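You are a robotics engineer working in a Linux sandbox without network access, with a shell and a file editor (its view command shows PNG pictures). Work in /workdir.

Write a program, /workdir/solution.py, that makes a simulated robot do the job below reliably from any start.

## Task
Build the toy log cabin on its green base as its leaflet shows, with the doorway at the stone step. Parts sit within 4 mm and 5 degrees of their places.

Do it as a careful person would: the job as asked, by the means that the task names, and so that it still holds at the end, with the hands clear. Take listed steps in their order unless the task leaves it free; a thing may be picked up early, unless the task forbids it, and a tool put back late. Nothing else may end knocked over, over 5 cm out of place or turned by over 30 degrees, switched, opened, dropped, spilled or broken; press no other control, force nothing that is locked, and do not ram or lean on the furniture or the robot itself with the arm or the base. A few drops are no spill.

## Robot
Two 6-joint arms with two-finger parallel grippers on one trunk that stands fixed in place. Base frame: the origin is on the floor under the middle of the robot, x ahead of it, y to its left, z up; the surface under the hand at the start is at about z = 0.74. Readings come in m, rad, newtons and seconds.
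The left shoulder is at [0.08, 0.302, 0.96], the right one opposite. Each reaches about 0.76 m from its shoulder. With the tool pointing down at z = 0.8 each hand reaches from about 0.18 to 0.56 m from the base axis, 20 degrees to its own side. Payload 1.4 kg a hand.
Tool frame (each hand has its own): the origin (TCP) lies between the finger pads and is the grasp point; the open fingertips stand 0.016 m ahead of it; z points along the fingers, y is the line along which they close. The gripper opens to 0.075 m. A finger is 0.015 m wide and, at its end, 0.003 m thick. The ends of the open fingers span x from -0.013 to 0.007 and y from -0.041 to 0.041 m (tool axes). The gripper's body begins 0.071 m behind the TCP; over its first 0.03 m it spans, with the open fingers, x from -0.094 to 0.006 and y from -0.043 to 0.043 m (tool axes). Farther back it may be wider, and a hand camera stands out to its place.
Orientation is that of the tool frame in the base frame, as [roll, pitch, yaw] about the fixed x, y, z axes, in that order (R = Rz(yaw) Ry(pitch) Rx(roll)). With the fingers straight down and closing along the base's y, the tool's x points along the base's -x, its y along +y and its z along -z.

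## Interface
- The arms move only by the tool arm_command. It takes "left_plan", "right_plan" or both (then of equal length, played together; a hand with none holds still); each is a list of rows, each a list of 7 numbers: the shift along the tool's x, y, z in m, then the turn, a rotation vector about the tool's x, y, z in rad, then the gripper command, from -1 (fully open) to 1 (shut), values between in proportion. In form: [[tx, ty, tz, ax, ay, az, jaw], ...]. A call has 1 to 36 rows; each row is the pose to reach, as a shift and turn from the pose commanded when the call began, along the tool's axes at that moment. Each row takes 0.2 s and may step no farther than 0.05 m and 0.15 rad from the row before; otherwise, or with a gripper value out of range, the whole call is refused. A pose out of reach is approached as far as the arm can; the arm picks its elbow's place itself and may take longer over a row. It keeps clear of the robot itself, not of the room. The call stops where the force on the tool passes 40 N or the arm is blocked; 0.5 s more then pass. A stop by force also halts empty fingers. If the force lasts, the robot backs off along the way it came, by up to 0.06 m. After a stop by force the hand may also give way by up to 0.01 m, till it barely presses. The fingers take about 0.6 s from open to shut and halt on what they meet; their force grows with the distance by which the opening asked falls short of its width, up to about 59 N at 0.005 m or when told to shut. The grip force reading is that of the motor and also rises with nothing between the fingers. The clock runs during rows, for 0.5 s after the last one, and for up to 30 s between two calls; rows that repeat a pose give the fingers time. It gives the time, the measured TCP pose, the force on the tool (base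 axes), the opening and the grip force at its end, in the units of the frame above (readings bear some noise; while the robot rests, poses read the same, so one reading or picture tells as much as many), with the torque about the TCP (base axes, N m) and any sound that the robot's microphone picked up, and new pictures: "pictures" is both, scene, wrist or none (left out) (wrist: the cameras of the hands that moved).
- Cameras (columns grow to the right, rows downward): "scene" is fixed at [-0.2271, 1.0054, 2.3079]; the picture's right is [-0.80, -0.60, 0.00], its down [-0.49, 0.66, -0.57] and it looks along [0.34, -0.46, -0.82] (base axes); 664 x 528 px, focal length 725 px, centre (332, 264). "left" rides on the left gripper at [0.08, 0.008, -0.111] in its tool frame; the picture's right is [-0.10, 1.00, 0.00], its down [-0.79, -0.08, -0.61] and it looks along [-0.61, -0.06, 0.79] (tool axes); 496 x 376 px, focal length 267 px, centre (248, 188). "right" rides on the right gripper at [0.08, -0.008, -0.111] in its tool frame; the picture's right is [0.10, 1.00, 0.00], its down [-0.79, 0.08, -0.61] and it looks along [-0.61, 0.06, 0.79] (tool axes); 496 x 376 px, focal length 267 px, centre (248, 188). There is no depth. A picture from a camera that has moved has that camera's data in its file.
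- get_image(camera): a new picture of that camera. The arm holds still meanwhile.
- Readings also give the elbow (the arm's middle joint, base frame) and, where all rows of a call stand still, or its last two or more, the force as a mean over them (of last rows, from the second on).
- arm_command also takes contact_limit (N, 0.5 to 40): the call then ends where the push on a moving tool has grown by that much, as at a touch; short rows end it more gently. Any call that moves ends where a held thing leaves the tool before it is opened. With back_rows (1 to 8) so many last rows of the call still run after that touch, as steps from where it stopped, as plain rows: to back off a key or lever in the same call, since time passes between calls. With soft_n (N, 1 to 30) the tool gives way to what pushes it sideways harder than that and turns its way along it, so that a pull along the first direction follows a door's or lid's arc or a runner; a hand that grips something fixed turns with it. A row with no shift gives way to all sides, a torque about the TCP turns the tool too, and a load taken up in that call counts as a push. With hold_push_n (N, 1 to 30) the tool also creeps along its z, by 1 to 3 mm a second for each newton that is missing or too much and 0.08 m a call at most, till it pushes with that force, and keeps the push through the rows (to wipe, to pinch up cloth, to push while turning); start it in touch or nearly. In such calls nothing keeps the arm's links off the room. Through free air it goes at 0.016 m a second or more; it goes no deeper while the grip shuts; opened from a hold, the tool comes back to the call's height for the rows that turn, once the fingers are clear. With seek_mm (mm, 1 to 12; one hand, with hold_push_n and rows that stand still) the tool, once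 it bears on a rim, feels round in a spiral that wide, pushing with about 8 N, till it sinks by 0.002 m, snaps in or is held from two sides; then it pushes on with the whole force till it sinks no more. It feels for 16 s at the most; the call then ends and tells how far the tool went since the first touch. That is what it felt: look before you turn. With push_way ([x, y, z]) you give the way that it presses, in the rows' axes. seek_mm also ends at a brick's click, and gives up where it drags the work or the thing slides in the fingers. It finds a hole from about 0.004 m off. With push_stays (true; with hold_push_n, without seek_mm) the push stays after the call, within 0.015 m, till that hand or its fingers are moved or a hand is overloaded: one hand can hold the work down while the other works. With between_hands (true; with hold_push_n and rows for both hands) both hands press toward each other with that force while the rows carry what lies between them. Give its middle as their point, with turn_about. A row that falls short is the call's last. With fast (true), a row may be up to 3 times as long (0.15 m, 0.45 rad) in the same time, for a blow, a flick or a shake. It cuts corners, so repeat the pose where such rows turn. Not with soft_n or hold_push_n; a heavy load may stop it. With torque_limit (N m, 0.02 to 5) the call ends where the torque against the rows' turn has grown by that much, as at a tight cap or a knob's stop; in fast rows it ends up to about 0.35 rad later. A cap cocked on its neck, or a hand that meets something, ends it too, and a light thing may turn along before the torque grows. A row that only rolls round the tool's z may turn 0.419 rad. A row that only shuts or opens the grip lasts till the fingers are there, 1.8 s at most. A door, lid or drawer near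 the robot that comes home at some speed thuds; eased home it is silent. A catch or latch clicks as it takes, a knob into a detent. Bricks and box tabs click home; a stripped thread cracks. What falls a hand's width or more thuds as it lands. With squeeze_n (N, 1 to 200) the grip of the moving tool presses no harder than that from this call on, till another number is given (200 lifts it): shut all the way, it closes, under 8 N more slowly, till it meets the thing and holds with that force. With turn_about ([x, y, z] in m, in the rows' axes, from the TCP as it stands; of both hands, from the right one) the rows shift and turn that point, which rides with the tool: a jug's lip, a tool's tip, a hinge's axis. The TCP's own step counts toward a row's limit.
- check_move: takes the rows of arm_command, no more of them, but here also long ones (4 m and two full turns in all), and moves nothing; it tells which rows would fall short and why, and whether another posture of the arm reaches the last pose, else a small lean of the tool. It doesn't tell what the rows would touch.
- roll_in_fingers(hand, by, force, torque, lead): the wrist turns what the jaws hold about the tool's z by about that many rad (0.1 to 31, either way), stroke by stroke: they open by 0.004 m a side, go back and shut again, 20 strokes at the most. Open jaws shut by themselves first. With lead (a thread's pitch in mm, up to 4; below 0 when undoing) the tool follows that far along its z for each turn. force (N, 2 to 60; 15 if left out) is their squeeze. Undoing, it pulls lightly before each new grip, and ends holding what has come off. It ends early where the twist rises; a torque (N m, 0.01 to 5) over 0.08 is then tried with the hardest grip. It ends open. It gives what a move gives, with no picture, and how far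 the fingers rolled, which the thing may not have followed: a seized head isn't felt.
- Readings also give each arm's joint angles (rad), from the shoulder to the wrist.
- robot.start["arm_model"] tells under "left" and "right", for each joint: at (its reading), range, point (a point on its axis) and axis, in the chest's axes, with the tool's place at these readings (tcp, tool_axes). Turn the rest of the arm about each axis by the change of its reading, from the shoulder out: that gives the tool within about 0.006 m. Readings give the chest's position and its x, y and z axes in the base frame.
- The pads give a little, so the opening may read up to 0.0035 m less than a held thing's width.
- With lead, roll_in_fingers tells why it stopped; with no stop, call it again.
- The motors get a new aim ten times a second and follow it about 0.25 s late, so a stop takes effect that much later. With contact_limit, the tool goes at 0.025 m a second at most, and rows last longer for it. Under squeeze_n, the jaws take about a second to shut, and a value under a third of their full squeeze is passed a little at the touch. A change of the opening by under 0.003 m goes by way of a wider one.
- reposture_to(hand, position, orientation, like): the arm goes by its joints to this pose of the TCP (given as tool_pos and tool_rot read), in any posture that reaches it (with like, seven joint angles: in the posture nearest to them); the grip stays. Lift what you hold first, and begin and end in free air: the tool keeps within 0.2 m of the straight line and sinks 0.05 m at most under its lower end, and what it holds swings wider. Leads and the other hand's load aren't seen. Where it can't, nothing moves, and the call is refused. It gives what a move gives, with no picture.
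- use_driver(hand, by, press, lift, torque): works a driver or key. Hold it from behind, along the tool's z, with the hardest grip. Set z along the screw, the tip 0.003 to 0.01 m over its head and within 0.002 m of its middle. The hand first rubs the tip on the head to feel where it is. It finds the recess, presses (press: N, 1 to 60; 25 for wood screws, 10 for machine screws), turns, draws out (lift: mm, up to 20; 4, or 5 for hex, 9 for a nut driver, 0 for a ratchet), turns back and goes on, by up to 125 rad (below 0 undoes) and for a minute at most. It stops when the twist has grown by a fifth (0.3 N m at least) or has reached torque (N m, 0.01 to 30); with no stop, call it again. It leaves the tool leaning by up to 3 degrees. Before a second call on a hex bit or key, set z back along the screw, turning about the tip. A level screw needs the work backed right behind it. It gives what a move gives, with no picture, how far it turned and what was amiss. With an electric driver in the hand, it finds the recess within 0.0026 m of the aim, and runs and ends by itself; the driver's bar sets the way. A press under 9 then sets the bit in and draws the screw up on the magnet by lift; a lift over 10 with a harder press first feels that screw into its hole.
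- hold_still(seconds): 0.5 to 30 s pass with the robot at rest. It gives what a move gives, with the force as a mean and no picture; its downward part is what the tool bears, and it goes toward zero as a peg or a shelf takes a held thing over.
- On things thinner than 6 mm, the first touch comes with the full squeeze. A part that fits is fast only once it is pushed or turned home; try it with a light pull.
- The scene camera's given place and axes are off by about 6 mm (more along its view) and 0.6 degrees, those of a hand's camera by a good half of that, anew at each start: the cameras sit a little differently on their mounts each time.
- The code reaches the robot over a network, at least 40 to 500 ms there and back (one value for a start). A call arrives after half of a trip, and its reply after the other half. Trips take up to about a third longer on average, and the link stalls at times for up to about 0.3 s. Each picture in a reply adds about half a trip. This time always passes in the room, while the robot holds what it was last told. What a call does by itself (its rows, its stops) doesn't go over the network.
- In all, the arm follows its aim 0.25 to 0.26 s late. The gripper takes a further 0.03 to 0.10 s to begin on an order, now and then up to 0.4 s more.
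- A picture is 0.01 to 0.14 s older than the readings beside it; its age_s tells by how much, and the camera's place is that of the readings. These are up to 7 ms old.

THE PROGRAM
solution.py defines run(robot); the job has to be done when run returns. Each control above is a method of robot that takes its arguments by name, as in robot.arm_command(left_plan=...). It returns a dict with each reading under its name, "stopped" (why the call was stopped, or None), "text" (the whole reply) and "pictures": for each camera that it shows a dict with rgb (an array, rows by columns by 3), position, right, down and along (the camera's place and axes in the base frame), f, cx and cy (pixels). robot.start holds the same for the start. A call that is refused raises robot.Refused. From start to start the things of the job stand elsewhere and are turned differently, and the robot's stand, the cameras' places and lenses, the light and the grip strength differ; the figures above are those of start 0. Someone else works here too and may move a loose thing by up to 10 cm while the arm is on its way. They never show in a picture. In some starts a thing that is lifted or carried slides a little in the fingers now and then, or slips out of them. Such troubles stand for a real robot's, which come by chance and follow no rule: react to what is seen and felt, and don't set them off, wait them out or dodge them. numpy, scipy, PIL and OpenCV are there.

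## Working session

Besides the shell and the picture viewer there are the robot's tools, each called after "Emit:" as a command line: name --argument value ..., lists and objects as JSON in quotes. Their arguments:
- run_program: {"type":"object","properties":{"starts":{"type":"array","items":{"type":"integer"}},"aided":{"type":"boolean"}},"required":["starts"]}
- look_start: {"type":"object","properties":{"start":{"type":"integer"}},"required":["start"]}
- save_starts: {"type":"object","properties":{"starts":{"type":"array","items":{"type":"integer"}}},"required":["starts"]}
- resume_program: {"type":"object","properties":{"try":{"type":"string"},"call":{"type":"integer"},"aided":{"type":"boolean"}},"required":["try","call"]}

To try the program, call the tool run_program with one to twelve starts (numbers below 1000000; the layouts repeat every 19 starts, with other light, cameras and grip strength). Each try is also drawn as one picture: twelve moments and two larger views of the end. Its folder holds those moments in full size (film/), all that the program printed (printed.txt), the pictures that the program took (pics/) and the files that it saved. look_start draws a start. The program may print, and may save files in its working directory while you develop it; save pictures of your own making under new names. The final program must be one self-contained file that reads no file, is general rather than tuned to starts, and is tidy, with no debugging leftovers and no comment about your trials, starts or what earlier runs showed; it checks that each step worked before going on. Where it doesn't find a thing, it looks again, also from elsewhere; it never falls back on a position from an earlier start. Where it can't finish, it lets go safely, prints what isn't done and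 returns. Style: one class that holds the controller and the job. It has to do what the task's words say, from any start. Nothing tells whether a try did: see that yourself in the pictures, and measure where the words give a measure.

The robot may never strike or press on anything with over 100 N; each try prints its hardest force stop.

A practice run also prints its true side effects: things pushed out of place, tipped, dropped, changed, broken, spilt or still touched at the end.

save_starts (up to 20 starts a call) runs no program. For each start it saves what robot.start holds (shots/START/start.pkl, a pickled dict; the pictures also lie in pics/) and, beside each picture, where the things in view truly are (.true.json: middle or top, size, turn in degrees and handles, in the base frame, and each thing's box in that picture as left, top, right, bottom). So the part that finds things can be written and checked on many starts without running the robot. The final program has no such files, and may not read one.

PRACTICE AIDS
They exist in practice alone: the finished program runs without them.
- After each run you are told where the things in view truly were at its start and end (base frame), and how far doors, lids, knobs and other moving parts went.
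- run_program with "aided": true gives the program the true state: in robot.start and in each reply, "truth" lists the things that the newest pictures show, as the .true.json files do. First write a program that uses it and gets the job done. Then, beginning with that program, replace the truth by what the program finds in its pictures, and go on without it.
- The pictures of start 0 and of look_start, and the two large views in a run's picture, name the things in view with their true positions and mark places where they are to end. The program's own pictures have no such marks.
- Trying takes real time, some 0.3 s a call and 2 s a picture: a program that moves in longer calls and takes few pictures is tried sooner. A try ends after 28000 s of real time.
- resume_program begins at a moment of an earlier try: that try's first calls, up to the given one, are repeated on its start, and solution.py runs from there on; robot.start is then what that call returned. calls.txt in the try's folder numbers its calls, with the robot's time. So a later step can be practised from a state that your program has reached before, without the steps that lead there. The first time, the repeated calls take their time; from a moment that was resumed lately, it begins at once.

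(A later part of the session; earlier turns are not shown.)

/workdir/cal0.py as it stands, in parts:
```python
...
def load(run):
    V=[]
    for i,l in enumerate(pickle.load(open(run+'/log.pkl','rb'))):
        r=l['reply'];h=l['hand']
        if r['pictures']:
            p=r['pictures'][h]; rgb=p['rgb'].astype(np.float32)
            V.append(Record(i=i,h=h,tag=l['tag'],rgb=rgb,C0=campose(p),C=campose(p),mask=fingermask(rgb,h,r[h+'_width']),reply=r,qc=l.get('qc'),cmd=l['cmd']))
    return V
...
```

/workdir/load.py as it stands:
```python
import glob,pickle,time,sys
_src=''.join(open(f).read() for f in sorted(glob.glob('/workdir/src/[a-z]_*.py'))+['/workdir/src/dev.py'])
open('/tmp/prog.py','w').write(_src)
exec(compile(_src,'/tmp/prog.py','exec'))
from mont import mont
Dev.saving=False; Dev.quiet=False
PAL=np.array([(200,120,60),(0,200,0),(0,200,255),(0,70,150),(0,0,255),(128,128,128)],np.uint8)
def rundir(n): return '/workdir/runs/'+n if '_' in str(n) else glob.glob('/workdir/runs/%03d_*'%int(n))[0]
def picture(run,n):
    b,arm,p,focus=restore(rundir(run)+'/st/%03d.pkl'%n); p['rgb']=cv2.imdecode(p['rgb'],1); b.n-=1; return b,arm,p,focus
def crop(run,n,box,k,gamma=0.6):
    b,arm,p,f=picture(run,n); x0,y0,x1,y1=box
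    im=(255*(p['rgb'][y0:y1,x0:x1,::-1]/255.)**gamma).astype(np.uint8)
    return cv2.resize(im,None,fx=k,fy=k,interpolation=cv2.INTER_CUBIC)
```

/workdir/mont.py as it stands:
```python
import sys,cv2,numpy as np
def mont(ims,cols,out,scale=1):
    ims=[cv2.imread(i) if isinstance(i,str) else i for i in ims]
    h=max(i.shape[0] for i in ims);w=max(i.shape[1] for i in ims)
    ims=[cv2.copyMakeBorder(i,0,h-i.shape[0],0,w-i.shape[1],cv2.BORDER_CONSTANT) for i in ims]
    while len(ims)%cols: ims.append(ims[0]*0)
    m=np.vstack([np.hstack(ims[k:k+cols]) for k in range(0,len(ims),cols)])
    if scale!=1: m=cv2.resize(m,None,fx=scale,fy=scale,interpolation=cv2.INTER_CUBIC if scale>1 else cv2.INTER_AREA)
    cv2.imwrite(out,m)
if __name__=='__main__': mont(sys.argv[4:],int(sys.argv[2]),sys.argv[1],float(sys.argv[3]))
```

```bash
cd /workdir; sed -n '/^c372 .* plan/,/^c407/p' runs/015_start22/log.txt | grep -v ' refit '| cut -c1-150|uniq | head -70; python3 - <<'E'
import pickle
c={n:(f,kw,r) for n,f,kw,r in pickle.load(open('runs/015_start22/calls.pkl','rb'))}
for n in range(378,392): print(n,c[n][2]['left_joint angles'])
E
```

```text
c372 p169 plan chimney left 0.8 [0.295, 0.228] (0, 0, 0, -20, 0, 0) seat 17
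c372 p169 travel 1 0
c373 p169 drive 19 [-1 -1  1  1  1  1] [ 9.4 -8.2  3.8  2.9  2.   4.5] 
c373 p169 travel 1 0
c374 p169 drive 10 [ 1  1  1 -1 -1  1] [-0.7 -1.8 -1.9 -2.6  1.2 -2.4] 
c374 p170 fit han:0.64 bas:0.54 chi:0.96/0.04
c374 p170 seen left 0.6s [-0.8  0.7  0.4 -0.3 -0.1 -0.1]
c374 p170 miss [ 1.2 -0.2  1.9  0.5  0.3 -0.3] [ 0.2 -0.1  0.3  0.2  0.1 -0.1]
c374 p170 miss [-7.5 -0.4 26.5  0.5  0.3 -0.3] [-3.  -0.2 17.7  0.3  0.1 -0.2]
c375 p170 drive 6 [-1  1  0 -1 -1  0] [ 0.2 -3.3 -0.  -5.5  1.4 -0. ] 
c375 p170 miss [ 2.1  0.8  1.1  0.1 -0.6 -0.1] [ 0.9  0.4  0.7  0.1 -0.2 -0.1]
c376 p170 gripped 25.1 of 26.0
c377 p170 drive 5 [ 0 -1 -1  1  0  0] [ 0.   4.7 -3.2  0.4 -0.   0. ] 
c377 p171 fit han:0.37 bas:0.81 chi:0.9/0.04
c377 p171 seen left 0.4s [ 1.   0.2  0.1 -0.1  0.2 -0. ] held [ 0.6 -0.   0.1 -0.  -0.2  0.2]
c377 p171 travel 6 0
c378 p171 drive 19 [ 1  1  1 -1 -1  1] [ 0.1  3.4 13.9  1.1  1.5 -2.7] 
c378 p172 fit han:0.27 bas:0.97 roo:0.7 med:0.0 med:0.0 roo:0.71 lon:0.0 lon:0.0 sho:0.0 lon:0.0 sho:0.0 lon:0.0 sho:0.0 sho:0.0 med:0.0 rid:0.25/0.05
c378 p172 seen left 6.6s [-0.4 -0.5 -1.   0.1  0.  -0.2] held [ 0.9 -0.1  1.7 -0.  -2.2  0.3]
c378 p172 miss [-3.  -2.7 -7.5 -1.2  2.4 -0. ] [-7.7 -8.9 -3.7 -1.   1.4  0. ]
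c379 p172 drive 2 [ 0  1  0 -1 -1 -1] [-0.  -6.7 -0.   6.5 -2.3 -3.6] 
c379 p172 miss [-0.2 -1.  -3.4 -0.9  1.8  0.8] [-0.6 -3.5 -1.7 -0.7  0.9  0.4]
c380 p172 drive 2 [ 0  1  0 -1  0  1] [-0.  -8.1  0.  -0.3 -0.  -0.5] 
c380 p172 miss [ 0.2  0.2 -3.6 -1.   1.6  0.3] [ 0.5 -0.6 -1.8 -0.7  0.9  0.1]
c381 p172 drive 2 [0 1 0 0 0 1] [ 0. -7. -0.  0.  0. -4.] 
c381 p172 miss [ 0.1  0.2 -3.3 -1.1  1.7  0.1] [ 0.1 -0.5 -1.6 -0.7  0.9  0.1]
c382 p172 drive 2 [0 1 0 0 0 1] [ 0.  -5.5 -0.   0.  -0.  -2.8] 
c382 p172 miss [ 0.1  0.3 -3.1 -1.2  1.7 -0. ] [ 0.3 -0.2 -1.5 -0.8  0.9 -0. ]
c383 p172 drive 2 [0 1 0 0 0 1] [ 0.  -6.3  0.  -0.  -0.   5.9] 
c383 p172 miss [ 0.3  0.5 -3.1 -1.4  1.7 -0.4] [ 0.6  0.3 -1.5 -0.9  0.9 -0.2]
c384 p172 drive 2 [ 0  1  0  0  0 -1] [ 0.  -4.8 -0.   0.  -0.   1.2] 
c384 p172 miss [ 0.6  0.5 -3.3 -1.3  1.6 -0.2] [ 1.5  0.3 -1.6 -0.8  0.9 -0.1]
c385 p172 drive 2 [ 0  0  0  0  1 -1] [-0.  -0.   0.  -0.  -6.3  3.5] 
c386 p172 drive 1 [0 0 0 0 0 0] [-0. -0.  0. -0. -0. -0.] 
c386 p173 fit han:0.28 bas:0.94 roo:0.69 med:0.0 med:0.0 roo:0.82 lon:0.0 lon:0.0 sho:0.0 lon:0.0 sho:0.0 lon:0.0 sho:0.0 sho:0.0 med:0.0 rid:0.29/0.0
c386 p173 seen left 1.7s [ 0.4  0.4  0.1 -0.1  0.1 -0. ] held [ 0.6 -0.   0.2  0.  -0.3  0. ]
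c386 p173 miss [ 1.7 -0.1 -3.7 -1.   0.7  0.8] [ 4.2 -1.2 -1.8 -0.7  0.4  0.4]
c387 p173 drive 2 [ 0  1  0  0  1 -1] [ 0.  -2.5 -0.   0.  -8.2  1.1] 
c387 p173 miss [ 1.4 -0.1 -2.6 -1.   0.9  1. ] [ 3.3 -0.9 -1.3 -0.6  0.5  0.5]
c388 p173 drive 2 [ 0  1  0  0  1 -1] [-0.  -3.4 -0.  -0.  -9.2 -0.5] 
c388 p173 miss [ 1.4 -0.1 -2.5 -0.8  0.9  1.3] [ 3.4 -0.9 -1.3 -0.6  0.5  0.7]
c389 p173 drive 2 [ 0  1  0  0  1 -1] [-0.  -2.9 -0.   0.  -7.7  2.3] 
c389 p173 miss [ 1.3  0.3 -2.6 -0.7  0.9  1.4] [ 3.1  0.  -1.3 -0.5  0.5  0.7]
c390 p173 drive 2 [ 0  1  0  0  1 -1] [-0.  -4.1  0.  -0.  -8.6  2.6] 
c390 p173 miss [ 1.2  0.1 -2.6 -0.5  0.9  1.9] [ 2.9 -0.6 -1.3 -0.4  0.5  1. ]
c391 p173 drive 2 [ 0  1  0  0  1 -1] [-0.  -4.4  0.  -0.  -7.4 -0.8] 
c391 p173 miss [ 1.2  0.2 -2.6 -0.3  0.9  2.1] [ 3.  -0.3 -1.3 -0.3  0.5  1.1]
c392 p173 drive 2 [ 0  0  0  0  1 -1] [ 0.  -0.  -0.  -0.  -9.6  0. ] 
c392 p173 miss [ 1.5 -0.  -3.3 -0.1  0.8  2.6] [ 3.6 -1.  -1.6 -0.2  0.5  1.3]
c393 p173 drive 2 [ 0  0  0  0  1 -1] [ 0.  -0.   0.  -0.  -9.8  2. ] 
c394 p173 drive 1 [0 0 0 0 0 0] [-0. -0.  0. -0. -0.  0.] 
c394 p174 fit han:0.25 bas:0.97 roo:0.67 med:0.0 med:0.0 roo:0.82 lon:0.0 lon:0.0 sho:0.0 lon:0.0 sho:0.0 lon:0.0 sho:0.0 sho:0.0 med:0.0 rid:0.29/0.0
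c394 p174 seen left 2.1s [ 0.1  0.2  0.1 -0.   0.   0.1] held [ 0.6 -0.   0.2 -0.  -0.4  0. ]
c394 p174 miss [ 1.8 -0.3 -3.7 -0.1  0.7  2.7] [ 4.5 -1.8 -1.9 -0.2  0.4  1.3]
c395 p174 drive 2 [0 1 0 0 1 1] [-0.  -3.6 -0.   0.  -8.2 -0. ] 
c395 p174 miss [ 1.1  0.2 -2.7 -0.3  0.9  2.3] [ 2.8 -0.3 -1.4 -0.3  0.5  1.1]
c396 p174 drive 2 [0 1 0 1 1 1] [ 0.  -4.  -0.  -2.9 -4.6 -6.2] 
c396 p174 miss [ 0.9  0.4 -2.5 -0.9  1.   1.1] [ 2.2  0.2 -1.3 -0.6  0.6  0.6]
c397 p174 drive 2 [ 0  1  0  0  1 -1] [-0.  -4.1 -0.  -0.  -6.3  1.5] 
c397 p174 miss [ 1.   0.2 -2.6 -0.6  1.   1.7] [ 2.4 -0.3 -1.3 -0.5  0.5  0.8]
c398 p174 drive 2 [ 0  1  0  0  1 -1] [ 0.  -1.1 -0.   0.  -5.4 -3.4] 
c398 p174 miss [ 1.2  0.7 -2.6 -0.4  1.   2.1] [ 3.   1.1 -1.3 -0.3  0.6  1.1]
c399 p174 drive 2 [0 1 0 1 1 1] [-0.  -4.7  0.  -5.2 -5.3 -1.3] 
c399 p174 miss [ 1.   0.8 -2.4 -1.   1.   0.9] [ 2.5  1.2 -1.2 -0.6  0.6  0.5]
c400 p174 drive 2 [ 0  0  0  0  1 -1] [-0.  -0.   0.  -0.  -7.4  0.5] 
c400 p174 miss [ 1.2  0.5 -3.1 -0.3  1.   2.2] [ 2.9  0.3 -1.6 -0.3  0.5  1.1]
c401 p174 drive 2 [ 0  0  0  0  1 -1] [ 0.  -0.  -0.  -0.  -7.3  1.4] 
c402 p174 drive 1 [0 0 0 0 0 0] [-0.  0. -0.  0. -0. -0.] 
c402 p175 fit han:0.28 bas:0.97 roo:0.67 med:0.0 med:0.0 roo:0.82 lon:0.0 lon:0.0 sho:0.0 lon:0.0 sho:0.0 lon:0.0 sho:0.0 sho:0.0 med:0.0 rid:0.29/0.0
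c402 p175 seen left 1.8s [ 0.5  0.4 -0.1 -0.   0.   0.1] held [ 0.6 -0.   0.2 -0.  -0.4 -0. ]
378 [0.463, 0.826, 0.0, 1.009, 1.237, 1.199, 2.0]
379 [0.461, 0.838, 0.0, 1.007, 1.222, 1.187, 1.984]
380 [0.459, 0.838, 0.0, 1.009, 1.216, 1.187, 1.995]
381 [0.459, 0.838, 0.0, 1.009, 1.218, 1.187, 1.998]
382 [0.459, 0.84, 0.0, 1.007, 1.218, 1.187, 2.002]
383 [0.461, 0.84, 0.0, 1.007, 1.218, 1.185, 2.009]
384 [0.461, 0.841, 0.0, 1.004, 1.22, 1.185, 2.004]
385 [0.459, 0.84, 0.0, 1.005, 1.218, 1.185, 1.991]
386 [0.459, 0.84, 0.0, 1.005, 1.218, 1.183, 1.99]
387 [0.459, 0.843, 0.0, 1.002, 1.22, 1.187, 1.984]
388 [0.459, 0.843, 0.0, 1.002, 1.22, 1.187, 1.979]
389 [0.459, 0.843, 0.0, 1.0, 1.22, 1.189, 1.976]
390 [0.459, 0.843, 0.0, 1.0, 1.22, 1.189, 1.967]
391 [0.459, 0.843, 0.0, 1.0, 1.218, 1.189, 1.963]
```

```bash
cd /workdir; sed -n '/^c298 .* plan/,/^c372 .* plan/p' runs/015_start22/log.txt | grep -E ' (plan|lower|seated|gripped|centre|fit) '| sed -E 's/(med|lon|sho):[0-9./]+ //g' | cut -c1-150|uniq | head -60; python3 -c "
from load import *
d='runs/015_start22/st/%03d.jpg'
mont([d%i for i in (152,154,156,173,213,215)],2,'v/a.png',1)"
```

```text
c298 p142 plan ridge beam left 11.2 [0.644, 0.045] (-72, 0, 0, 30, 16, 0) seat 14
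c300 p143 fit han:0.38 bas:0.19 roo:0.92 roo:0.92 rid:0.75
c302 p143 gripped 11.4 of 12.0
c303 p144 fit han:0.61 bas:0.29 roo:0.74 roo:0.51 rid:0.5
c304 p145 fit han:0.46 bas:0.76 roo:0.91 roo:0.97 rid:0.49 gab:0.54 gab:0.76
c311 p146 fit han:0.5 bas:0.63 roo:0.93 roo:0.98 rid:0.49 gab:0.61 gab:0.76
c317 p147 fit han:0.44 bas:0.6 roo:0.93 roo:0.98 rid:0.51 gab:0.58 gab:0.75
c321 p148 fit han:0.51 bas:0.68 roo:0.92 roo:0.98 rid:0.52 gab:0.59 gab:0.76
c324 p149 fit han:0.44 bas:0.73 roo:0.93 roo:0.98 rid:0.5 gab:0.65 gab:0.79
c324 p149 lower [ 0.2  0.7  8.3  2.6 -0.5  0.1] 0.5
c331 p150 fit han:0.46 bas:0.94 roo:0.92 roo:0.98 rid:0.5 gab:0.68 gab:0.8
c333 p151 fit han:0.45 bas:0.96 roo:0.92 roo:0.98 rid:0.51 gab:0.6 gab:0.78
c335 p152 fit han:0.4 bas:0.96 roo:0.94 roo:1.0 rid:0.51 gab:0.67 gab:0.77
c335 p152 lower [ 0.4  0.8  1.3  3.  -0.6 -0.1] 0.51
c335 p152 centre [-0.7 -1.1 -0.  -0.   0.   0.5]
c337 p153 fit han:0.55 bas:0.8 roo:0.94 roo:0.97 rid:0.85 gab:0.58 gab:0.74
c337 p153 seated ridge beam [ 0.8  1.   1.5 -0.5  1.1 -0.6] [2.605, 0.429] 0.85
c337 p153 plan roof panel right 3.7 [0.647, -0.423] (0, -15, 90, 45, 0, 0) seat 15
c339 p154 fit han:0.25 roo:1.0 roo:0.55
c341 p154 gripped 4.8 of 5.4
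c342 p155 fit han:0.26 roo:0.94 roo:0.61
c343 p156 fit han:0.32 bas:0.68 roo:0.98 roo:0.69 rid:0.06/0.06 gab:0.54 gab:0.67
c347 p157 fit han:0.42 bas:0.64 roo:0.98 roo:0.59 rid:0.04/0.06 gab:0.5 gab:0.73
c351 p158 fit han:0.4 bas:0.92 roo:0.97 roo:0.74 rid:0.04/0.06 gab:0.49 gab:0.57
c353 p159 fit han:0.44 bas:0.91 roo:0.98 roo:0.82 rid:0.05/0.04 gab:0.49 gab:0.85
c353 p159 lower [-0.8  0.4  0.8  1.2  0.1 -0. ] 0.82
c353 p159 centre [ 0.8 -0.6 -0.  -0.  -0.   0.7]
c355 p160 fit han:0.71 bas:1.0 roo:0.98 roo:0.88 rid:0.09 gab:0.53 gab:0.73
c355 p160 seated roof panel [-0.8  1.1 -0.6 -0.1 -0.2 -0.5] [-0.049, -0.2] 0.88
c355 p160 plan roof panel right 0.8 [0.651, -0.182] (0, 0, 90, 30, 0, 0) seat 16
c356 p161 fit han:0.35 roo:0.76
c358 p162 fit han:0.29 roo:0.84
c361 p162 gripped 4.6 of 5.4
c362 p163 fit han:0.36 roo:0.84
c363 p164 fit han:0.44 bas:0.75 roo:0.75 roo:0.0 rid:0.0 gab:0.32 gab:0.75
c365 p165 fit han:0.38 bas:0.2 roo:0.79 roo:0.16 rid:0.0 gab:0.55 gab:0.6
c368 p166 fit han:0.38 bas:0.69 roo:0.8 roo:0.0 rid:0.17 gab:0.68 gab:0.8
c368 p166 lower [-0.4 -1.9  0.6 -0.8  0.6  0.2] 0.8
c368 p166 centre [ 0.4  0.8 -0.   0.  -0.   0.8]
c370 p167 fit han:0.54 bas:0.0 roo:0.47 roo:0.35 rid:0.08 gab:0.6 gab:0.71
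c371 p168 fit han:0.83 bas:0.85 roo:0.82 roo:0.72 rid:0.25 gab:0.65 gab:0.98 chi:0.74/0.19
c371 p168 seated roof panel [-0.6 -0.3  0.4 -0.3  0.6 -0.9] [0.523, 0.172] 0.82
c372 p169 fit han:0.86 bas:0.92 roo:0.84 roo:0.82 rid:0.41 gab:0.76 gab:0.69 chi:0.64/0.14
c372 p169 seated roof panel [-1.3  1.2  0.7  0.4 -0.2 -0.5] [1.073, 0.661] 0.82
c372 p169 plan chimney left 0.8 [0.295, 0.228] (0, 0, 0, -20, 0, 0) seat 17
```

View /workdir/v/a.png

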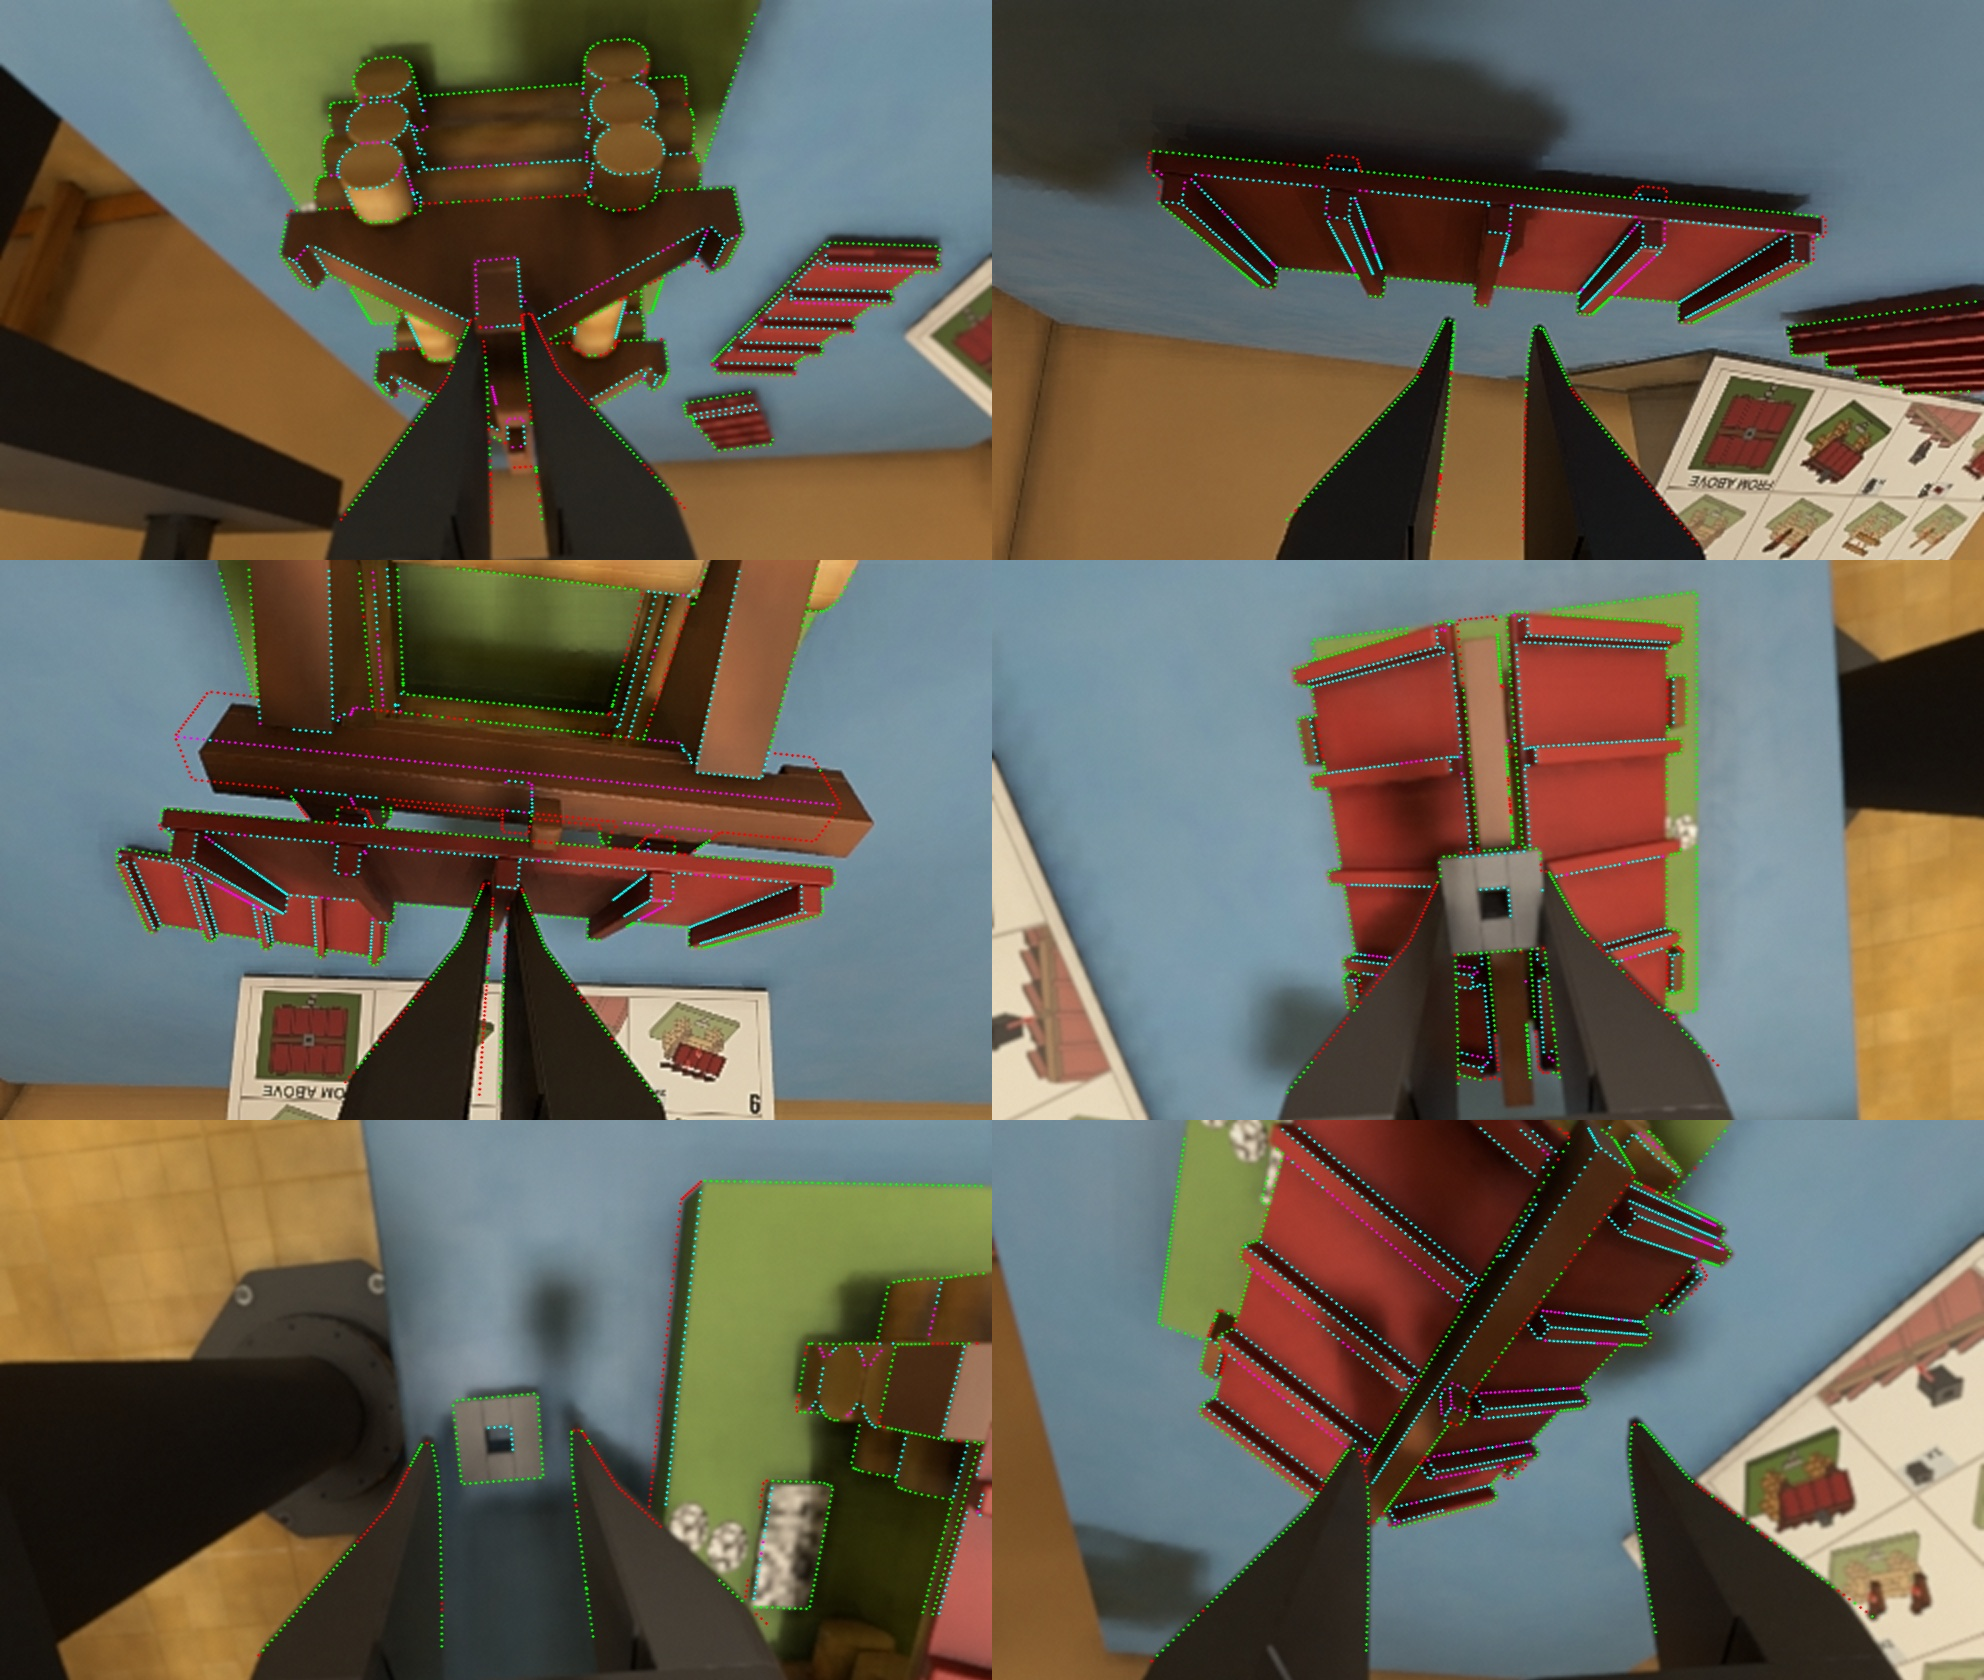

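```bash
cd /workdir; seg(){ sed -n "/^c$2 .* plan/,/^c$3 .* plan/p" runs/015_start$1/log.txt | grep -E ' (plan|lower|seated|gripped|centre|fit|seen) '| sed -E 's/(med|lon|sho):[0-9./]+ //g; s/ seen (left|right) [0-9.]+s/ seen/' | awk '/ seen /{sub(/^c[0-9]+ p[0-9]+ seen /,""); printf "   %s\n",$0; next} / fit /{printf "%s",$0; next} {print}' | cut -c1-190; }; declare -f seg > seg.sh; seg 20 306 548
```

```text
c306 p127 plan ridge beam left 3.4 [0.648, 0.233] (0, 0, 90, 30, 0, 0) seat 14
c308 p128 fit han:0.39 chi:0.99/0.04 rid:0.98   [-0.  -0.3 -1.  -0.   0.  -0.1]
c311 p128 gripped 5.7 of 6.5
c312 p129 fit han:0.35 chi:0.94/0.04 rid:0.76   [ 0.5 -0.7  0.1  0.1  0.1  0. ] held [-0.1  0.8 -0.3 -0.1  0.   0. ]
c313 p130 fit han:0.53 bas:0.97 gab:0.73 roo:0.95 gab:0.59 rid:0.69   [ 0.7  0.2 -0.5 -0.1  0.3 -0. ] held [-0.   1.1 -0.2  0.8  0.   0. ]
c321 p131 fit han:0.48 bas:0.96 gab:0.71 roo:0.96 gab:0.52 rid:0.51   [-0.2 -0.1  0.6  0.1 -0.   0.1] held [-0.   1.1 -0.2  0.6  0.1  0.1]
c327 p132 fit han:0.5 bas:0.93 gab:0.61 roo:0.94 gab:0.53 rid:0.55   [-0.3  0.1 -0.2 -0.   0.   0.1] held [-0.1  1.  -0.2  0.8  0.1  0. ]
c332 p133 fit han:0.47 bas:0.95 gab:0.73 roo:0.95 gab:0.52 rid:0.54   [ 0.6 -0.2  0.1  0.1  0.1 -0.1] held [-0.   1.  -0.2  0.8  0.1  0. ]
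c336 p134 fit han:0.49 bas:0.99 gab:0.68 roo:0.96 gab:0.47 rid:0.38   [ 0. -0.  0.  0.  0.  0.] held [-0.2  0.8  0.1  0.2  0.3 -0.1]
c336 p134 lower [-0.3  0.5  8.9  0.6  1.5 -0.1] 0.38
c344 p135 fit han:0.56 bas:0.99 gab:0.62 roo:0.96 gab:0.49 rid:0.37   [ 0.1  0.1  0.2 -0.   0.  -0. ] held [-0.1  0.9 -0.   0.5  0.  -0.1]
c350 p136 fit han:0.56 bas:0.95 gab:0.47 roo:0.96 gab:0.54 rid:0.35   [ 0.1 -0.  -0.3 -0.   0.  -0.1] held [-0.1  0.5 -0.1  0.2 -0.2 -0.2]
c352 p137 fit han:0.52 bas:0.95 gab:0.45 roo:0.96 gab:0.57 rid:0.34   [-0.   0.1 -0.1 -0.   0.   0. ] held [-0.1  0.6 -0.1  0.3 -0.2 -0.1]
c356 p138 fit han:0.53 bas:0.95 gab:0.6 roo:0.96 gab:0.56 rid:0.32   [ 0.  -0.2  0.2  0.  -0.  -0. ] held [-0.1  0.6 -0.1  0.2 -0.2 -0.1]
c356 p138 lower [ 1.6 -0.6  5.1  1.8  0.  -0.3] 0.32
c357 p139 fit han:0.51 bas:0.99 gab:0.66 roo:0.96 gab:0.52 rid:0.51   [-0.4 -0.1 -0.5 -0.  -0.  -0.1] held [-0.1  0.7 -0.2  0.7 -0.2 -0.1]
c365 p140 fit han:0.52 bas:0.91 gab:0.75 roo:0.96 gab:0.53 rid:0.51   [ 0.1  0.1  0.3  0.   0.  -0. ] held [-0.1  0.8 -0.1  0.8 -0.  -0. ]
c372 p141 fit han:0.49 bas:0.96 gab:0.73 roo:0.95 gab:0.52 rid:0.5   [ 0.4  0.1 -0.2 -0.   0.1 -0. ] held [-0.1  0.7 -0.2  0.9  0.  -0.1]
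c378 p142 fit han:0.48 bas:0.96 gab:0.59 roo:0.95 gab:0.51 rid:0.45   [ 0.  -0.1  0.1  0.   0.  -0. ] held [-0.2  0.5 -0.1  0.4  0.1 -0.1]
c379 p143 fit han:0.44 bas:0.96 gab:0.75 roo:0.96 gab:0.51 rid:0.45   [-0.2 -0.2 -0.3  0.  -0.   0. ] held [-0.1  0.5 -0.   0.4  0.1 -0.1]
c382 p144 fit han:0.52 bas:0.99 gab:0.72 roo:0.96 gab:0.5 rid:0.51   [ 0.2  0.2  0.2 -0.   0.1 -0. ] held [-0.1  0.8 -0.1  0.8  0.  -0. ]
c390 p145 fit han:0.5 bas:0.94 gab:0.78 roo:0.97 gab:0.5 rid:0.4   [-0.1 -0.1  0.2  0.   0.  -0. ] held [-0.2  0.4 -0.   0.1  0.1 -0.2]
c395 p146 fit han:0.57 bas:0.95 gab:0.77 roo:0.96 gab:0.52 rid:0.5   [ 0.3  0.2 -0.1 -0.1  0.1 -0.1] held [-0.1  0.8 -0.1  0.9  0.1  0. ]
c399 p147 fit han:0.47 bas:0.99 gab:0.71 roo:0.96 gab:0.55 rid:0.39   [ 0.5 -0.  -0.1  0.   0.1 -0. ] held [-0.   0.4 -0.1  0.2 -0.4 -0.2]
c399 p147 lower [-0.5  1.1 10.   2.1  0.1  0.1] 0.39
c400 p148 fit han:0.49 bas:0.96 gab:0.74 roo:0.95 gab:0.52 rid:0.43   [-0.5 -0.4 -0.1  0.  -0.  -0. ] held [-0.1  0.3 -0.1  0.4 -0.3 -0.2]
c405 p149 fit han:0.54 bas:1.0 gab:0.77 roo:0.96 gab:0.52 rid:0.5   [-0.6  0.4 -0.2 -0.1 -0.1  0.1] held [-0.   0.8 -0.1  0.8 -0.1  0. ]
c408 p150 fit han:0.51 bas:0.97 gab:0.81 roo:0.96 gab:0.52 rid:0.51   [ 0.4 -0.5  0.3  0.1  0.  -0.1] held [-0.   0.8 -0.   0.8 -0.1  0. ]
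c410 p151 fit han:0.52 bas:1.0 gab:0.74 roo:0.95 gab:0.53 rid:0.37   [-0.1 -0.1 -0.1  0.   0.  -0. ] held [-0.1  0.4 -0.1  0.3 -0.2 -0.2]
c410 p151 lower [-2.6  0.5  6.7  2.1  1.4 -0.1] 0.37
c416 p152 fit han:0.47 bas:0.95 gab:0.78 roo:0.96 gab:0.55 rid:0.35   [ 0.4  0.5 -0.3 -0.1  0.   0. ] held [-0.1  0.3 -0.1  0.2 -0.4 -0.1]
c420 p153 fit han:0.51 bas:0.99 gab:0.24 roo:0.95 gab:0.53 rid:0.4   [ 0.  -0.5  0.3  0.1 -0.  -0. ] held [-0.1  0.3 -0.1  0.3 -0.3 -0.2]
c425 p154 fit han:0.49 bas:0.99 gab:0.83 roo:0.96 gab:0.53 rid:0.35   [ 0.4  0.4 -0.3 -0.1  0.1 -0. ] held [-0.1  0.6  0.   0.3 -0.1 -0. ]
c429 p155 fit han:0.52 bas:0.93 gab:0.76 roo:0.96 gab:0.54 rid:0.38   [-0.1 -0.1  0.3  0.  -0.  -0. ] held [-0.1  0.4  0.1 -0.1  0.  -0.1]
c429 p155 lower [-0.3  0.7  1.7  1.6  1.3  0.1] 0.38
c429 p155 centre [ 0.5 -1.3 -0.  -0.  -0.   0.7]
c431 p156 fit han:0.54 bas:0.96 gab:0.83 roo:0.96 gab:0.49 rid:0.37   [-0.1 -0.   0.   0.  -0.  -0.1] held [-0.1  0.6  0.1  0.1  0.  -0. ]
c431 p156 centre [ 0.4 -0.3 -0.  -0.  -0.  -0. ]
c433 p157 fit han:0.59 bas:0.94 gab:0.51 roo:0.95 gab:0.58 rid:0.36   [-0. -0. -0.  0. -0. -0.]
c434 p158 fit han:0.7 bas:1.0 gab:0.81 roo:0.93 gab:0.91 rid:0.78 roo:0.75   [ 0.4 -0.1 -0.3 -0.   0.1 -0.2]
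c434 p158 seated ridge beam [-0.1  0.7 -0.5  0.4  0.2  0.2] [-0.271, -0.642] 0.78
c434 p158 plan roof panel right 1.6 [0.56, -0.257] (0, 0, 90, 40, 0, 0) seat 15
c436 p159 fit han:0.47 roo:0.58 roo:0.69   [ 0.8  1.7  0.1 -0.3  0.1 -0.1]
c438 p159 gripped 4.9 of 5.4
c439 p160 fit han:0.14 roo:0.69 roo:0.82   [-0.1  0.  -0.  -0.  -0.  -0. ] held [ 0.1 -0.1 -0.3  0.3 -0.2 -0.1]
c440 p161 fit han:0.24 bas:1.0 gab:0.65 roo:0.58 gab:0.55 rid:0.14   [ 0.6 -0.5 -0.4  0.   0.1 -0.2] held [ 0.1  0.  -0.3  0.4 -0.1 -0. ]
c448 p162 fit han:0.21 bas:1.0 gab:0.5 roo:0.49 gab:0.62 rid:0.17   [ 1.1 -0.8 -0.3 -0.   0.1  0.1] held [ 0.1  0.  -0.3  0.4 -0.  -0. ]
c456 p163 fit han:0.21 bas:1.0 gab:0.62 roo:0.63 gab:0.43 rid:0.16   [-0.4 -0.6 -1.1  0.1 -0.2 -0.1] held [ 0.1 -0.  -0.3  0.4 -0.  -0. ]
c464 p164 fit han:0.2 bas:0.96 gab:0.56 roo:0.51 gab:0.55 rid:0.15   [ 1.9  0.3  2.  -0.2  0.5  0. ] held [ 0.1  0.  -0.3  0.3 -0.  -0. ]
c468 p165 fit han:0.21 bas:1.0 gab:0.21 roo:0.55 gab:0.89 rid:0.11   [ 0.8  0.   0.1 -0.1  0.1  0. ] held [ 0.1  0.  -0.3  0.1  0.4  0. ]
c468 p165 lower [-1.4  0.5  2.4  3.5 -0.5  0.9] 0.55
c469 p166 fit han:0.21 bas:0.75 gab:0.28 roo:0.63 gab:0.52 rid:0.24   [-0.8  0.3 -1.2  0.  -0.2 -0.3] held [-0.  -0.  -0.3  0.3  0.4 -0.1]
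c477 p167 fit han:0.2 bas:0.28 gab:0.2 roo:0.7 gab:0.31 rid:0.06   [ 2.4  0.3  2.7 -0.   0.7 -0.7] held [-0.1 -0.2 -0.3  0.1  1.  -0.2]
c485 p168 fit han:0.21 bas:1.0 gab:0.29 roo:0.57 gab:0.51 rid:0.13   [ 1.  -0.1  1.  -0.3  0.1  0. ] held [ 0.3 -0.2 -0.3  0.1 -0.9 -0. ]
c493 p169 fit han:0.2 bas:1.0 gab:0.31 roo:0.74 gab:0.46 rid:0.16   [ 1.  -0.5  1.1 -0.1  0.2  0.4] held [ 0.2 -0.2 -0.2  0.1 -0.3 -0.1]
c494 p170 fit han:0.2 bas:0.95 gab:0.37 roo:0.75 gab:0.54 rid:0.16   [-1.4 -0.9 -1.6  0.1 -0.5  0.1] held [ 0.2 -0.1 -0.2  0.  -0.2 -0.1]
c500 p171 fit han:0.2 bas:1.0 gab:0.51 roo:0.81 gab:0.57 rid:0.15   [ 0.9 -0.9 -0.2 -0.   0.1  0.1] held [ 0.2 -0.2 -0.2 -0.  -0.4 -0.1]
c508 p172 fit han:0.2 bas:1.0 gab:0.55 roo:0.54 gab:0.56 rid:0.1   [ 0.8 -0.4  0.8 -0.2  0.1 -0.3] held [ 0.1 -0.2 -0.2 -0.2 -0.2 -0. ]
c516 p173 fit han:0.2 bas:1.0 gab:0.68 roo:0.51 gab:0.56 rid:0.14   [ 1.2 -0.3  1.4 -0.3  0.2 -0.1] held [ 0.1  0.  -0.2 -0.2 -0.1 -0. ]
c519 p174 fit han:0.2 bas:1.0 gab:0.62 roo:0.45 gab:0.65 rid:0.1   [ 0.9  0.2 -0.4 -0.   0.2 -0.2] held [ 0.1 -0.  -0.2 -0.2  0.2 -0.1]
c519 p174 lower [-3.   0.8  9.   4.2  0.3  0.5] 0.45
c520 p175 fit han:0.21 bas:1.0 gab:0.77 roo:0.65 gab:0.75 rid:0.13   [-0.2 -0.1  0.1  0.  -0.1  0.1] held [ 0.1 -0.1 -0.2 -0.3  0.  -0.1]
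c528 p176 fit han:0.2 bas:0.96 gab:0.68 roo:0.7 gab:0.85 rid:0.15   [-1.5 -0.5 -0.5  0.1 -0.4  0.2] held [ 0.1 -0.2 -0.2 -0.5  0.  -0.1]
c534 p177 fit han:0.2 bas:0.96 gab:0.55 roo:0.55 gab:0.69 rid:0.26   [-0.4 -0.7 -0.8 -0.2 -0.4 -0.1] held [ 0.1 -0.  -0.2 -0.3 -0.  -0.1]
c536 p178 fit han:0.2 bas:1.0 gab:0.54 roo:0.55 gab:0.72 rid:0.25   [-0.4 -0.3 -0.9 -0.  -0.2  0.1] held [ 0.1 -0.1 -0.2 -0.3 -0.  -0. ]
c540 p179 fit han:0.2 bas:0.96 gab:0.22 roo:0.48 gab:0.76 rid:0.22   [ 0.9 -0.4  1.5 -0.2  0.1  0.1] held [ 0.1  0.8 -0.2 -0.7  0.3 -0.1]
c540 p179 lower [-0.7  0.9  2.3  3.9 -0.4  0.8] 0.48
c540 p179 centre [ 0.9  1.4 -0.  -0.   0.   0.2]
c542 p180 fit han:0.2 bas:1.0 gab:0.73 roo:0.54 gab:0.86 rid:0.25   [-0.4  0.1 -0.8  0.1 -0.1 -0.1] held [ 0.1  0.  -0.2 -0.6  0.1 -0.1]
c542 p180 centre [ 1.   2.7 -0.  -0.   0.   0.1]
c544 p181 fit han:0.2 bas:1.0 gab:0.78 roo:0.53 gab:0.78 rid:0.24   [ 0.7  0.4 -0.4 -0.   0.2  0. ] held [ 0.1  0.  -0.2 -0.5 -0.  -0.1]
c544 p181 centre [ 0.2  1.3 -0.  -0.   0.   0.2]
c546 p182 fit han:0.2 bas:1.0 gab:0.71 roo:0.51 gab:0.7 rid:0.27   [-0.2 -0.2 -0.   0.  -0.1 -0. ] held [ 0.1  0.  -0.2 -0.5 -0.1 -0.1]
c548 p183 fit han:0.27 bas:1.0 gab:0.75 roo:0.67 gab:0.74 rid:0.56   [ 0.3  0.9  1.3 -0.2  0.2 -0. ]
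c548 p183 seated roof panel [-1.   0.2  0.9 -0.1 -0.5 -0.1] [0.13, 0.606] 0.67
c548 p183 plan roof panel right 7.3 [0.78, -0.281] (0, -26, 90, 50, 0, 0) seat 16
```

```bash
cd /workdir; python3 -c "
from load import *
d='runs/015_start20/st/%03d.jpg'
mont([d%i for i in (133,138,163,173)],2,'v/a.png',1)"; sed -n '/^c440 p161 seen/,/^c470/p' runs/015_start20/log.txt | grep -E ' (miss|drive) '| cut -c1-120|uniq | head -64;  python3 - <<'E'
import pickle
c={n:(f,kw,r) for n,f,kw,r in pickle.load(open('runs/015_start20/calls.pkl','rb'))}
print(c[330][2]['left_joint angles'],c[450][2]['right_joint angles'])
E
```

```text
c440 p161 miss [-1.  -3.3  0.4 -2.3  0.6 -1. ] [-1.6 -3.6 -0.5 -1.6  1.4 -0.9]
c441 p161 drive 2 [ 0  0  0 -1  0  1] [-0.  -0.   0.   7.7  0.   1. ] 
c441 p161 miss [-1.  -2.5  1.1 -2.2  1.  -0.3] [-1.5 -3.  -0.1 -1.5  1.3  0.4]
c442 p161 drive 2 [ 0  0  0 -1 -1 -1] [-0.  -0.  -0.   8.1  0.4  1.6] 
c442 p161 miss [ 0.  -1.2 -1.5 -1.7  0.7 -0.3] [-0.2 -0.7 -0.8 -1.2  1.1  0.1]
c443 p161 drive 2 [ 0  1  0 -1  0  0] [-0.  17.4 -0.  -1.7  0.   0. ] 
c443 p161 miss [ 1.8  4.1  2.5 -1.8  0.8 -0.3] [ 3.1  3.4  1.7 -0.9  0.6  0.2]
c444 p161 drive 2 [ 1 -1  0  1  1  0] [-1.3  8.5 -0.   1.9 -5.   0. ] 
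c444 p161 miss [ 2.6  3.2 -5.4 -1.2  0.1 -0.1] [ 3.3  5.5 -1.2 -1.   0.4  0. ]
c445 p161 drive 2 [0 1 0 1 1 0] [-0.   4.5 -0.  -5.  -1.1 -0. ] 
c445 p161 miss [ 0.8  2.2  0.5 -2.4  0.7 -0.4] [ 1.4  2.1  0.6 -1.5  0.8  0. ]
c446 p161 drive 2 [0 0 0 1 0 0] [-0.  -0.   0.  -6.9 -0.   0. ] 
c446 p161 miss [ 0.6  2.2  0.4 -2.4  0.7 -0.4] [ 1.1  2.2  0.6 -1.5  0.9  0.1]
c447 p161 drive 2 [ 0  0  0  1  0 -1] [-0.  -0.   0.   5.  -0.  -0.1] 
c448 p161 drive 1 [0 0 0 0 0 0] [-0.  0. -0.  0.  0. -0.] 
c448 p162 miss [-0.1 -1.7  2.8 -3.2  1.  -0.6] [ 0.1 -2.8  0.6 -2.   1.4 -0.1]
c449 p162 drive 2 [ 1 -1  0 -1  1  1] [-4.6  0.2 -0.  -5.1 -5.  -0.9] 
c449 p162 miss [ 2.4  1.2 -2.  -2.1  0.5  0. ] [ 3.3  2.1 -0.4 -1.5  0.6  0.4]
c450 p162 drive 2 [ 0  0  0  1 -1 -1] [-0.  -0.   0.  -0.9  1.4  1.4] 
c450 p162 miss [-0.3 -1.2  0.5 -2.7  1.  -0.5] [-0.4 -1.5 -0.1 -1.8  1.4  0.2]
c451 p162 drive 2 [ 1  0  0 -1  1  1] [-0.1  0.  -0.  14.7 -0.4  0.2] 
c451 p162 miss [-0.5 -1.4 -1.6 -2.8  0.5 -0.2] [-0.9 -0.9 -0.8 -2.   0.9  0.1]
c452 p162 drive 2 [ 0  1  0 -1  0 -1] [-0.   3.   0.  -4.  -0.  -3.4] 
c452 p162 miss [ 0.5  1.4  1.5 -2.8  0.4 -0.5] [ 0.9  0.9  0.8 -1.7  0.6 -0.4]
c453 p162 drive 2 [ 0 -1  0  1  0  1] [-0.   3.8 -0.   0.5  0.  -2.9] 
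c453 p162 miss [ 0.8  0.6 -0.3 -2.7  0.4 -0.3] [ 1.1  0.7  0.  -1.8  0.6 -0.1]
c454 p162 drive 2 [0 0 0 0 0 1] [-0.   0.   0.  -0.   0.  -2.9] 
c454 p162 miss [ 1.2  0.7  0.  -2.7  0.6 -0.1] [ 1.8  0.7  0.1 -1.8  0.6  0.4]
c455 p162 drive 2 [ 0  0  0  0 -1  0] [ 0.  -0.  -0.  -0.   4.7  0. ] 
c456 p162 drive 1 [0 0 0 0 0 0] [-0.  0. -0.  0.  0.  0.] 
c456 p163 miss [ 2.2  1.1 -3.2 -2.1  0.4  0.1] [ 2.8  2.4 -0.9 -1.6  0.5  0.4]
c457 p163 drive 2 [ 0  1  0  1 -1 -1] [ 0.   2.7 -0.  -0.3  4.3  1.1] 
c457 p163 miss [ 0.9  0.8 -0.1 -2.7  0.6 -0.3] [ 1.3  0.9  0.1 -1.8  0.8  0.1]
c458 p163 drive 2 [ 0  0  0  1 -1  0] [-0.   0.  -0.  14.5 -2.2  0. ] 
c458 p163 miss [-0.3 -0.7 -2.  -2.8  0.9 -0.4] [-0.7  0.  -0.9 -2.1  1.5  0.2]
c459 p163 drive 2 [ 0  1  0  0  1 -1] [ 0.  14.9 -0.  -0.   1.1  2.9] 
c459 p163 miss [ 1.7  3.7  1.  -3.   0.7 -0.4] [ 2.7  3.6  1.1 -1.8  0.8  0. ]
c460 p163 drive 2 [ 0 -1  0  1  0  0] [ 0.   5.8 -0.   7.9 -0.   0. ] 
c460 p163 miss [ 2.4  1.9 -8.1 -2.2  0.5 -0.2] [ 2.6  5.1 -2.4 -1.9  1.1  0.1]
c461 p163 drive 2 [0 1 0 1 1 0] [  0.    3.6   0.  -10.8   0.5   0. ] 
c461 p163 miss [ 1.2  3.   1.  -3.6  1.  -0.4] [ 2.   2.7  0.9 -2.2  1.1  0.2]
c462 p163 drive 2 [0 0 0 1 0 0] [-0.  0. -0. -2. -0. -0.] 
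c462 p163 miss [ 0.7  2.2  1.2 -3.8  1.1 -0.5] [ 1.2  1.8  0.8 -2.4  1.3  0.2]
c463 p163 drive 2 [0 0 0 1 0 0] [-0.  -0.   0.  -3.9 -0.  -0. ] 
c464 p163 drive 1 [0 0 0 0 0 0] [-0.  0. -0.  0. -0.  0.] 
c464 p164 miss [-0.1  1.3  4.5 -4.3  1.4 -0.7] [ 0.4 -0.4  1.8 -2.5  1.6  0.2]
c465 p164 drive 4 [0 1 0 0 0 0] [ 0.  -4.9  0.  -0.   0.   0. ] 
c466 p164 drive 2 [0 1 0 0 0 0] [ 0.   2.4 -0.   0.   0.   0. ] 
c467 p164 drive 2 [0 1 0 0 0 0] [  0. -13.   0.  -0.  -0.  -0.] 
c468 p164 drive 1 [0 0 0 0 0 0] [-0.  0. -0.  0.  0. -0.] 
c469 p165 drive 6 [-1  1 -1  1  0 -1] [-1.5 -2.7 -1.2 -5.9 -0.  -2.2] 
c469 p166 miss [ 1.8 -1.  -5.1 -4.1  0.5 -1.3] [ 2.   1.1 -2.  -3.1  1.8 -1.5]
c470 p166 drive 2 [1 1 0 1 1 1] [ 3.  -4.4 -0.   3.   0.2  1.4] 
[0.644, 0.873, 0.0, 0.874, 1.276, 1.079, -1.189] [0.726, 0.946, 0.0, 0.803, 1.218, 1.47, -0.524]
```

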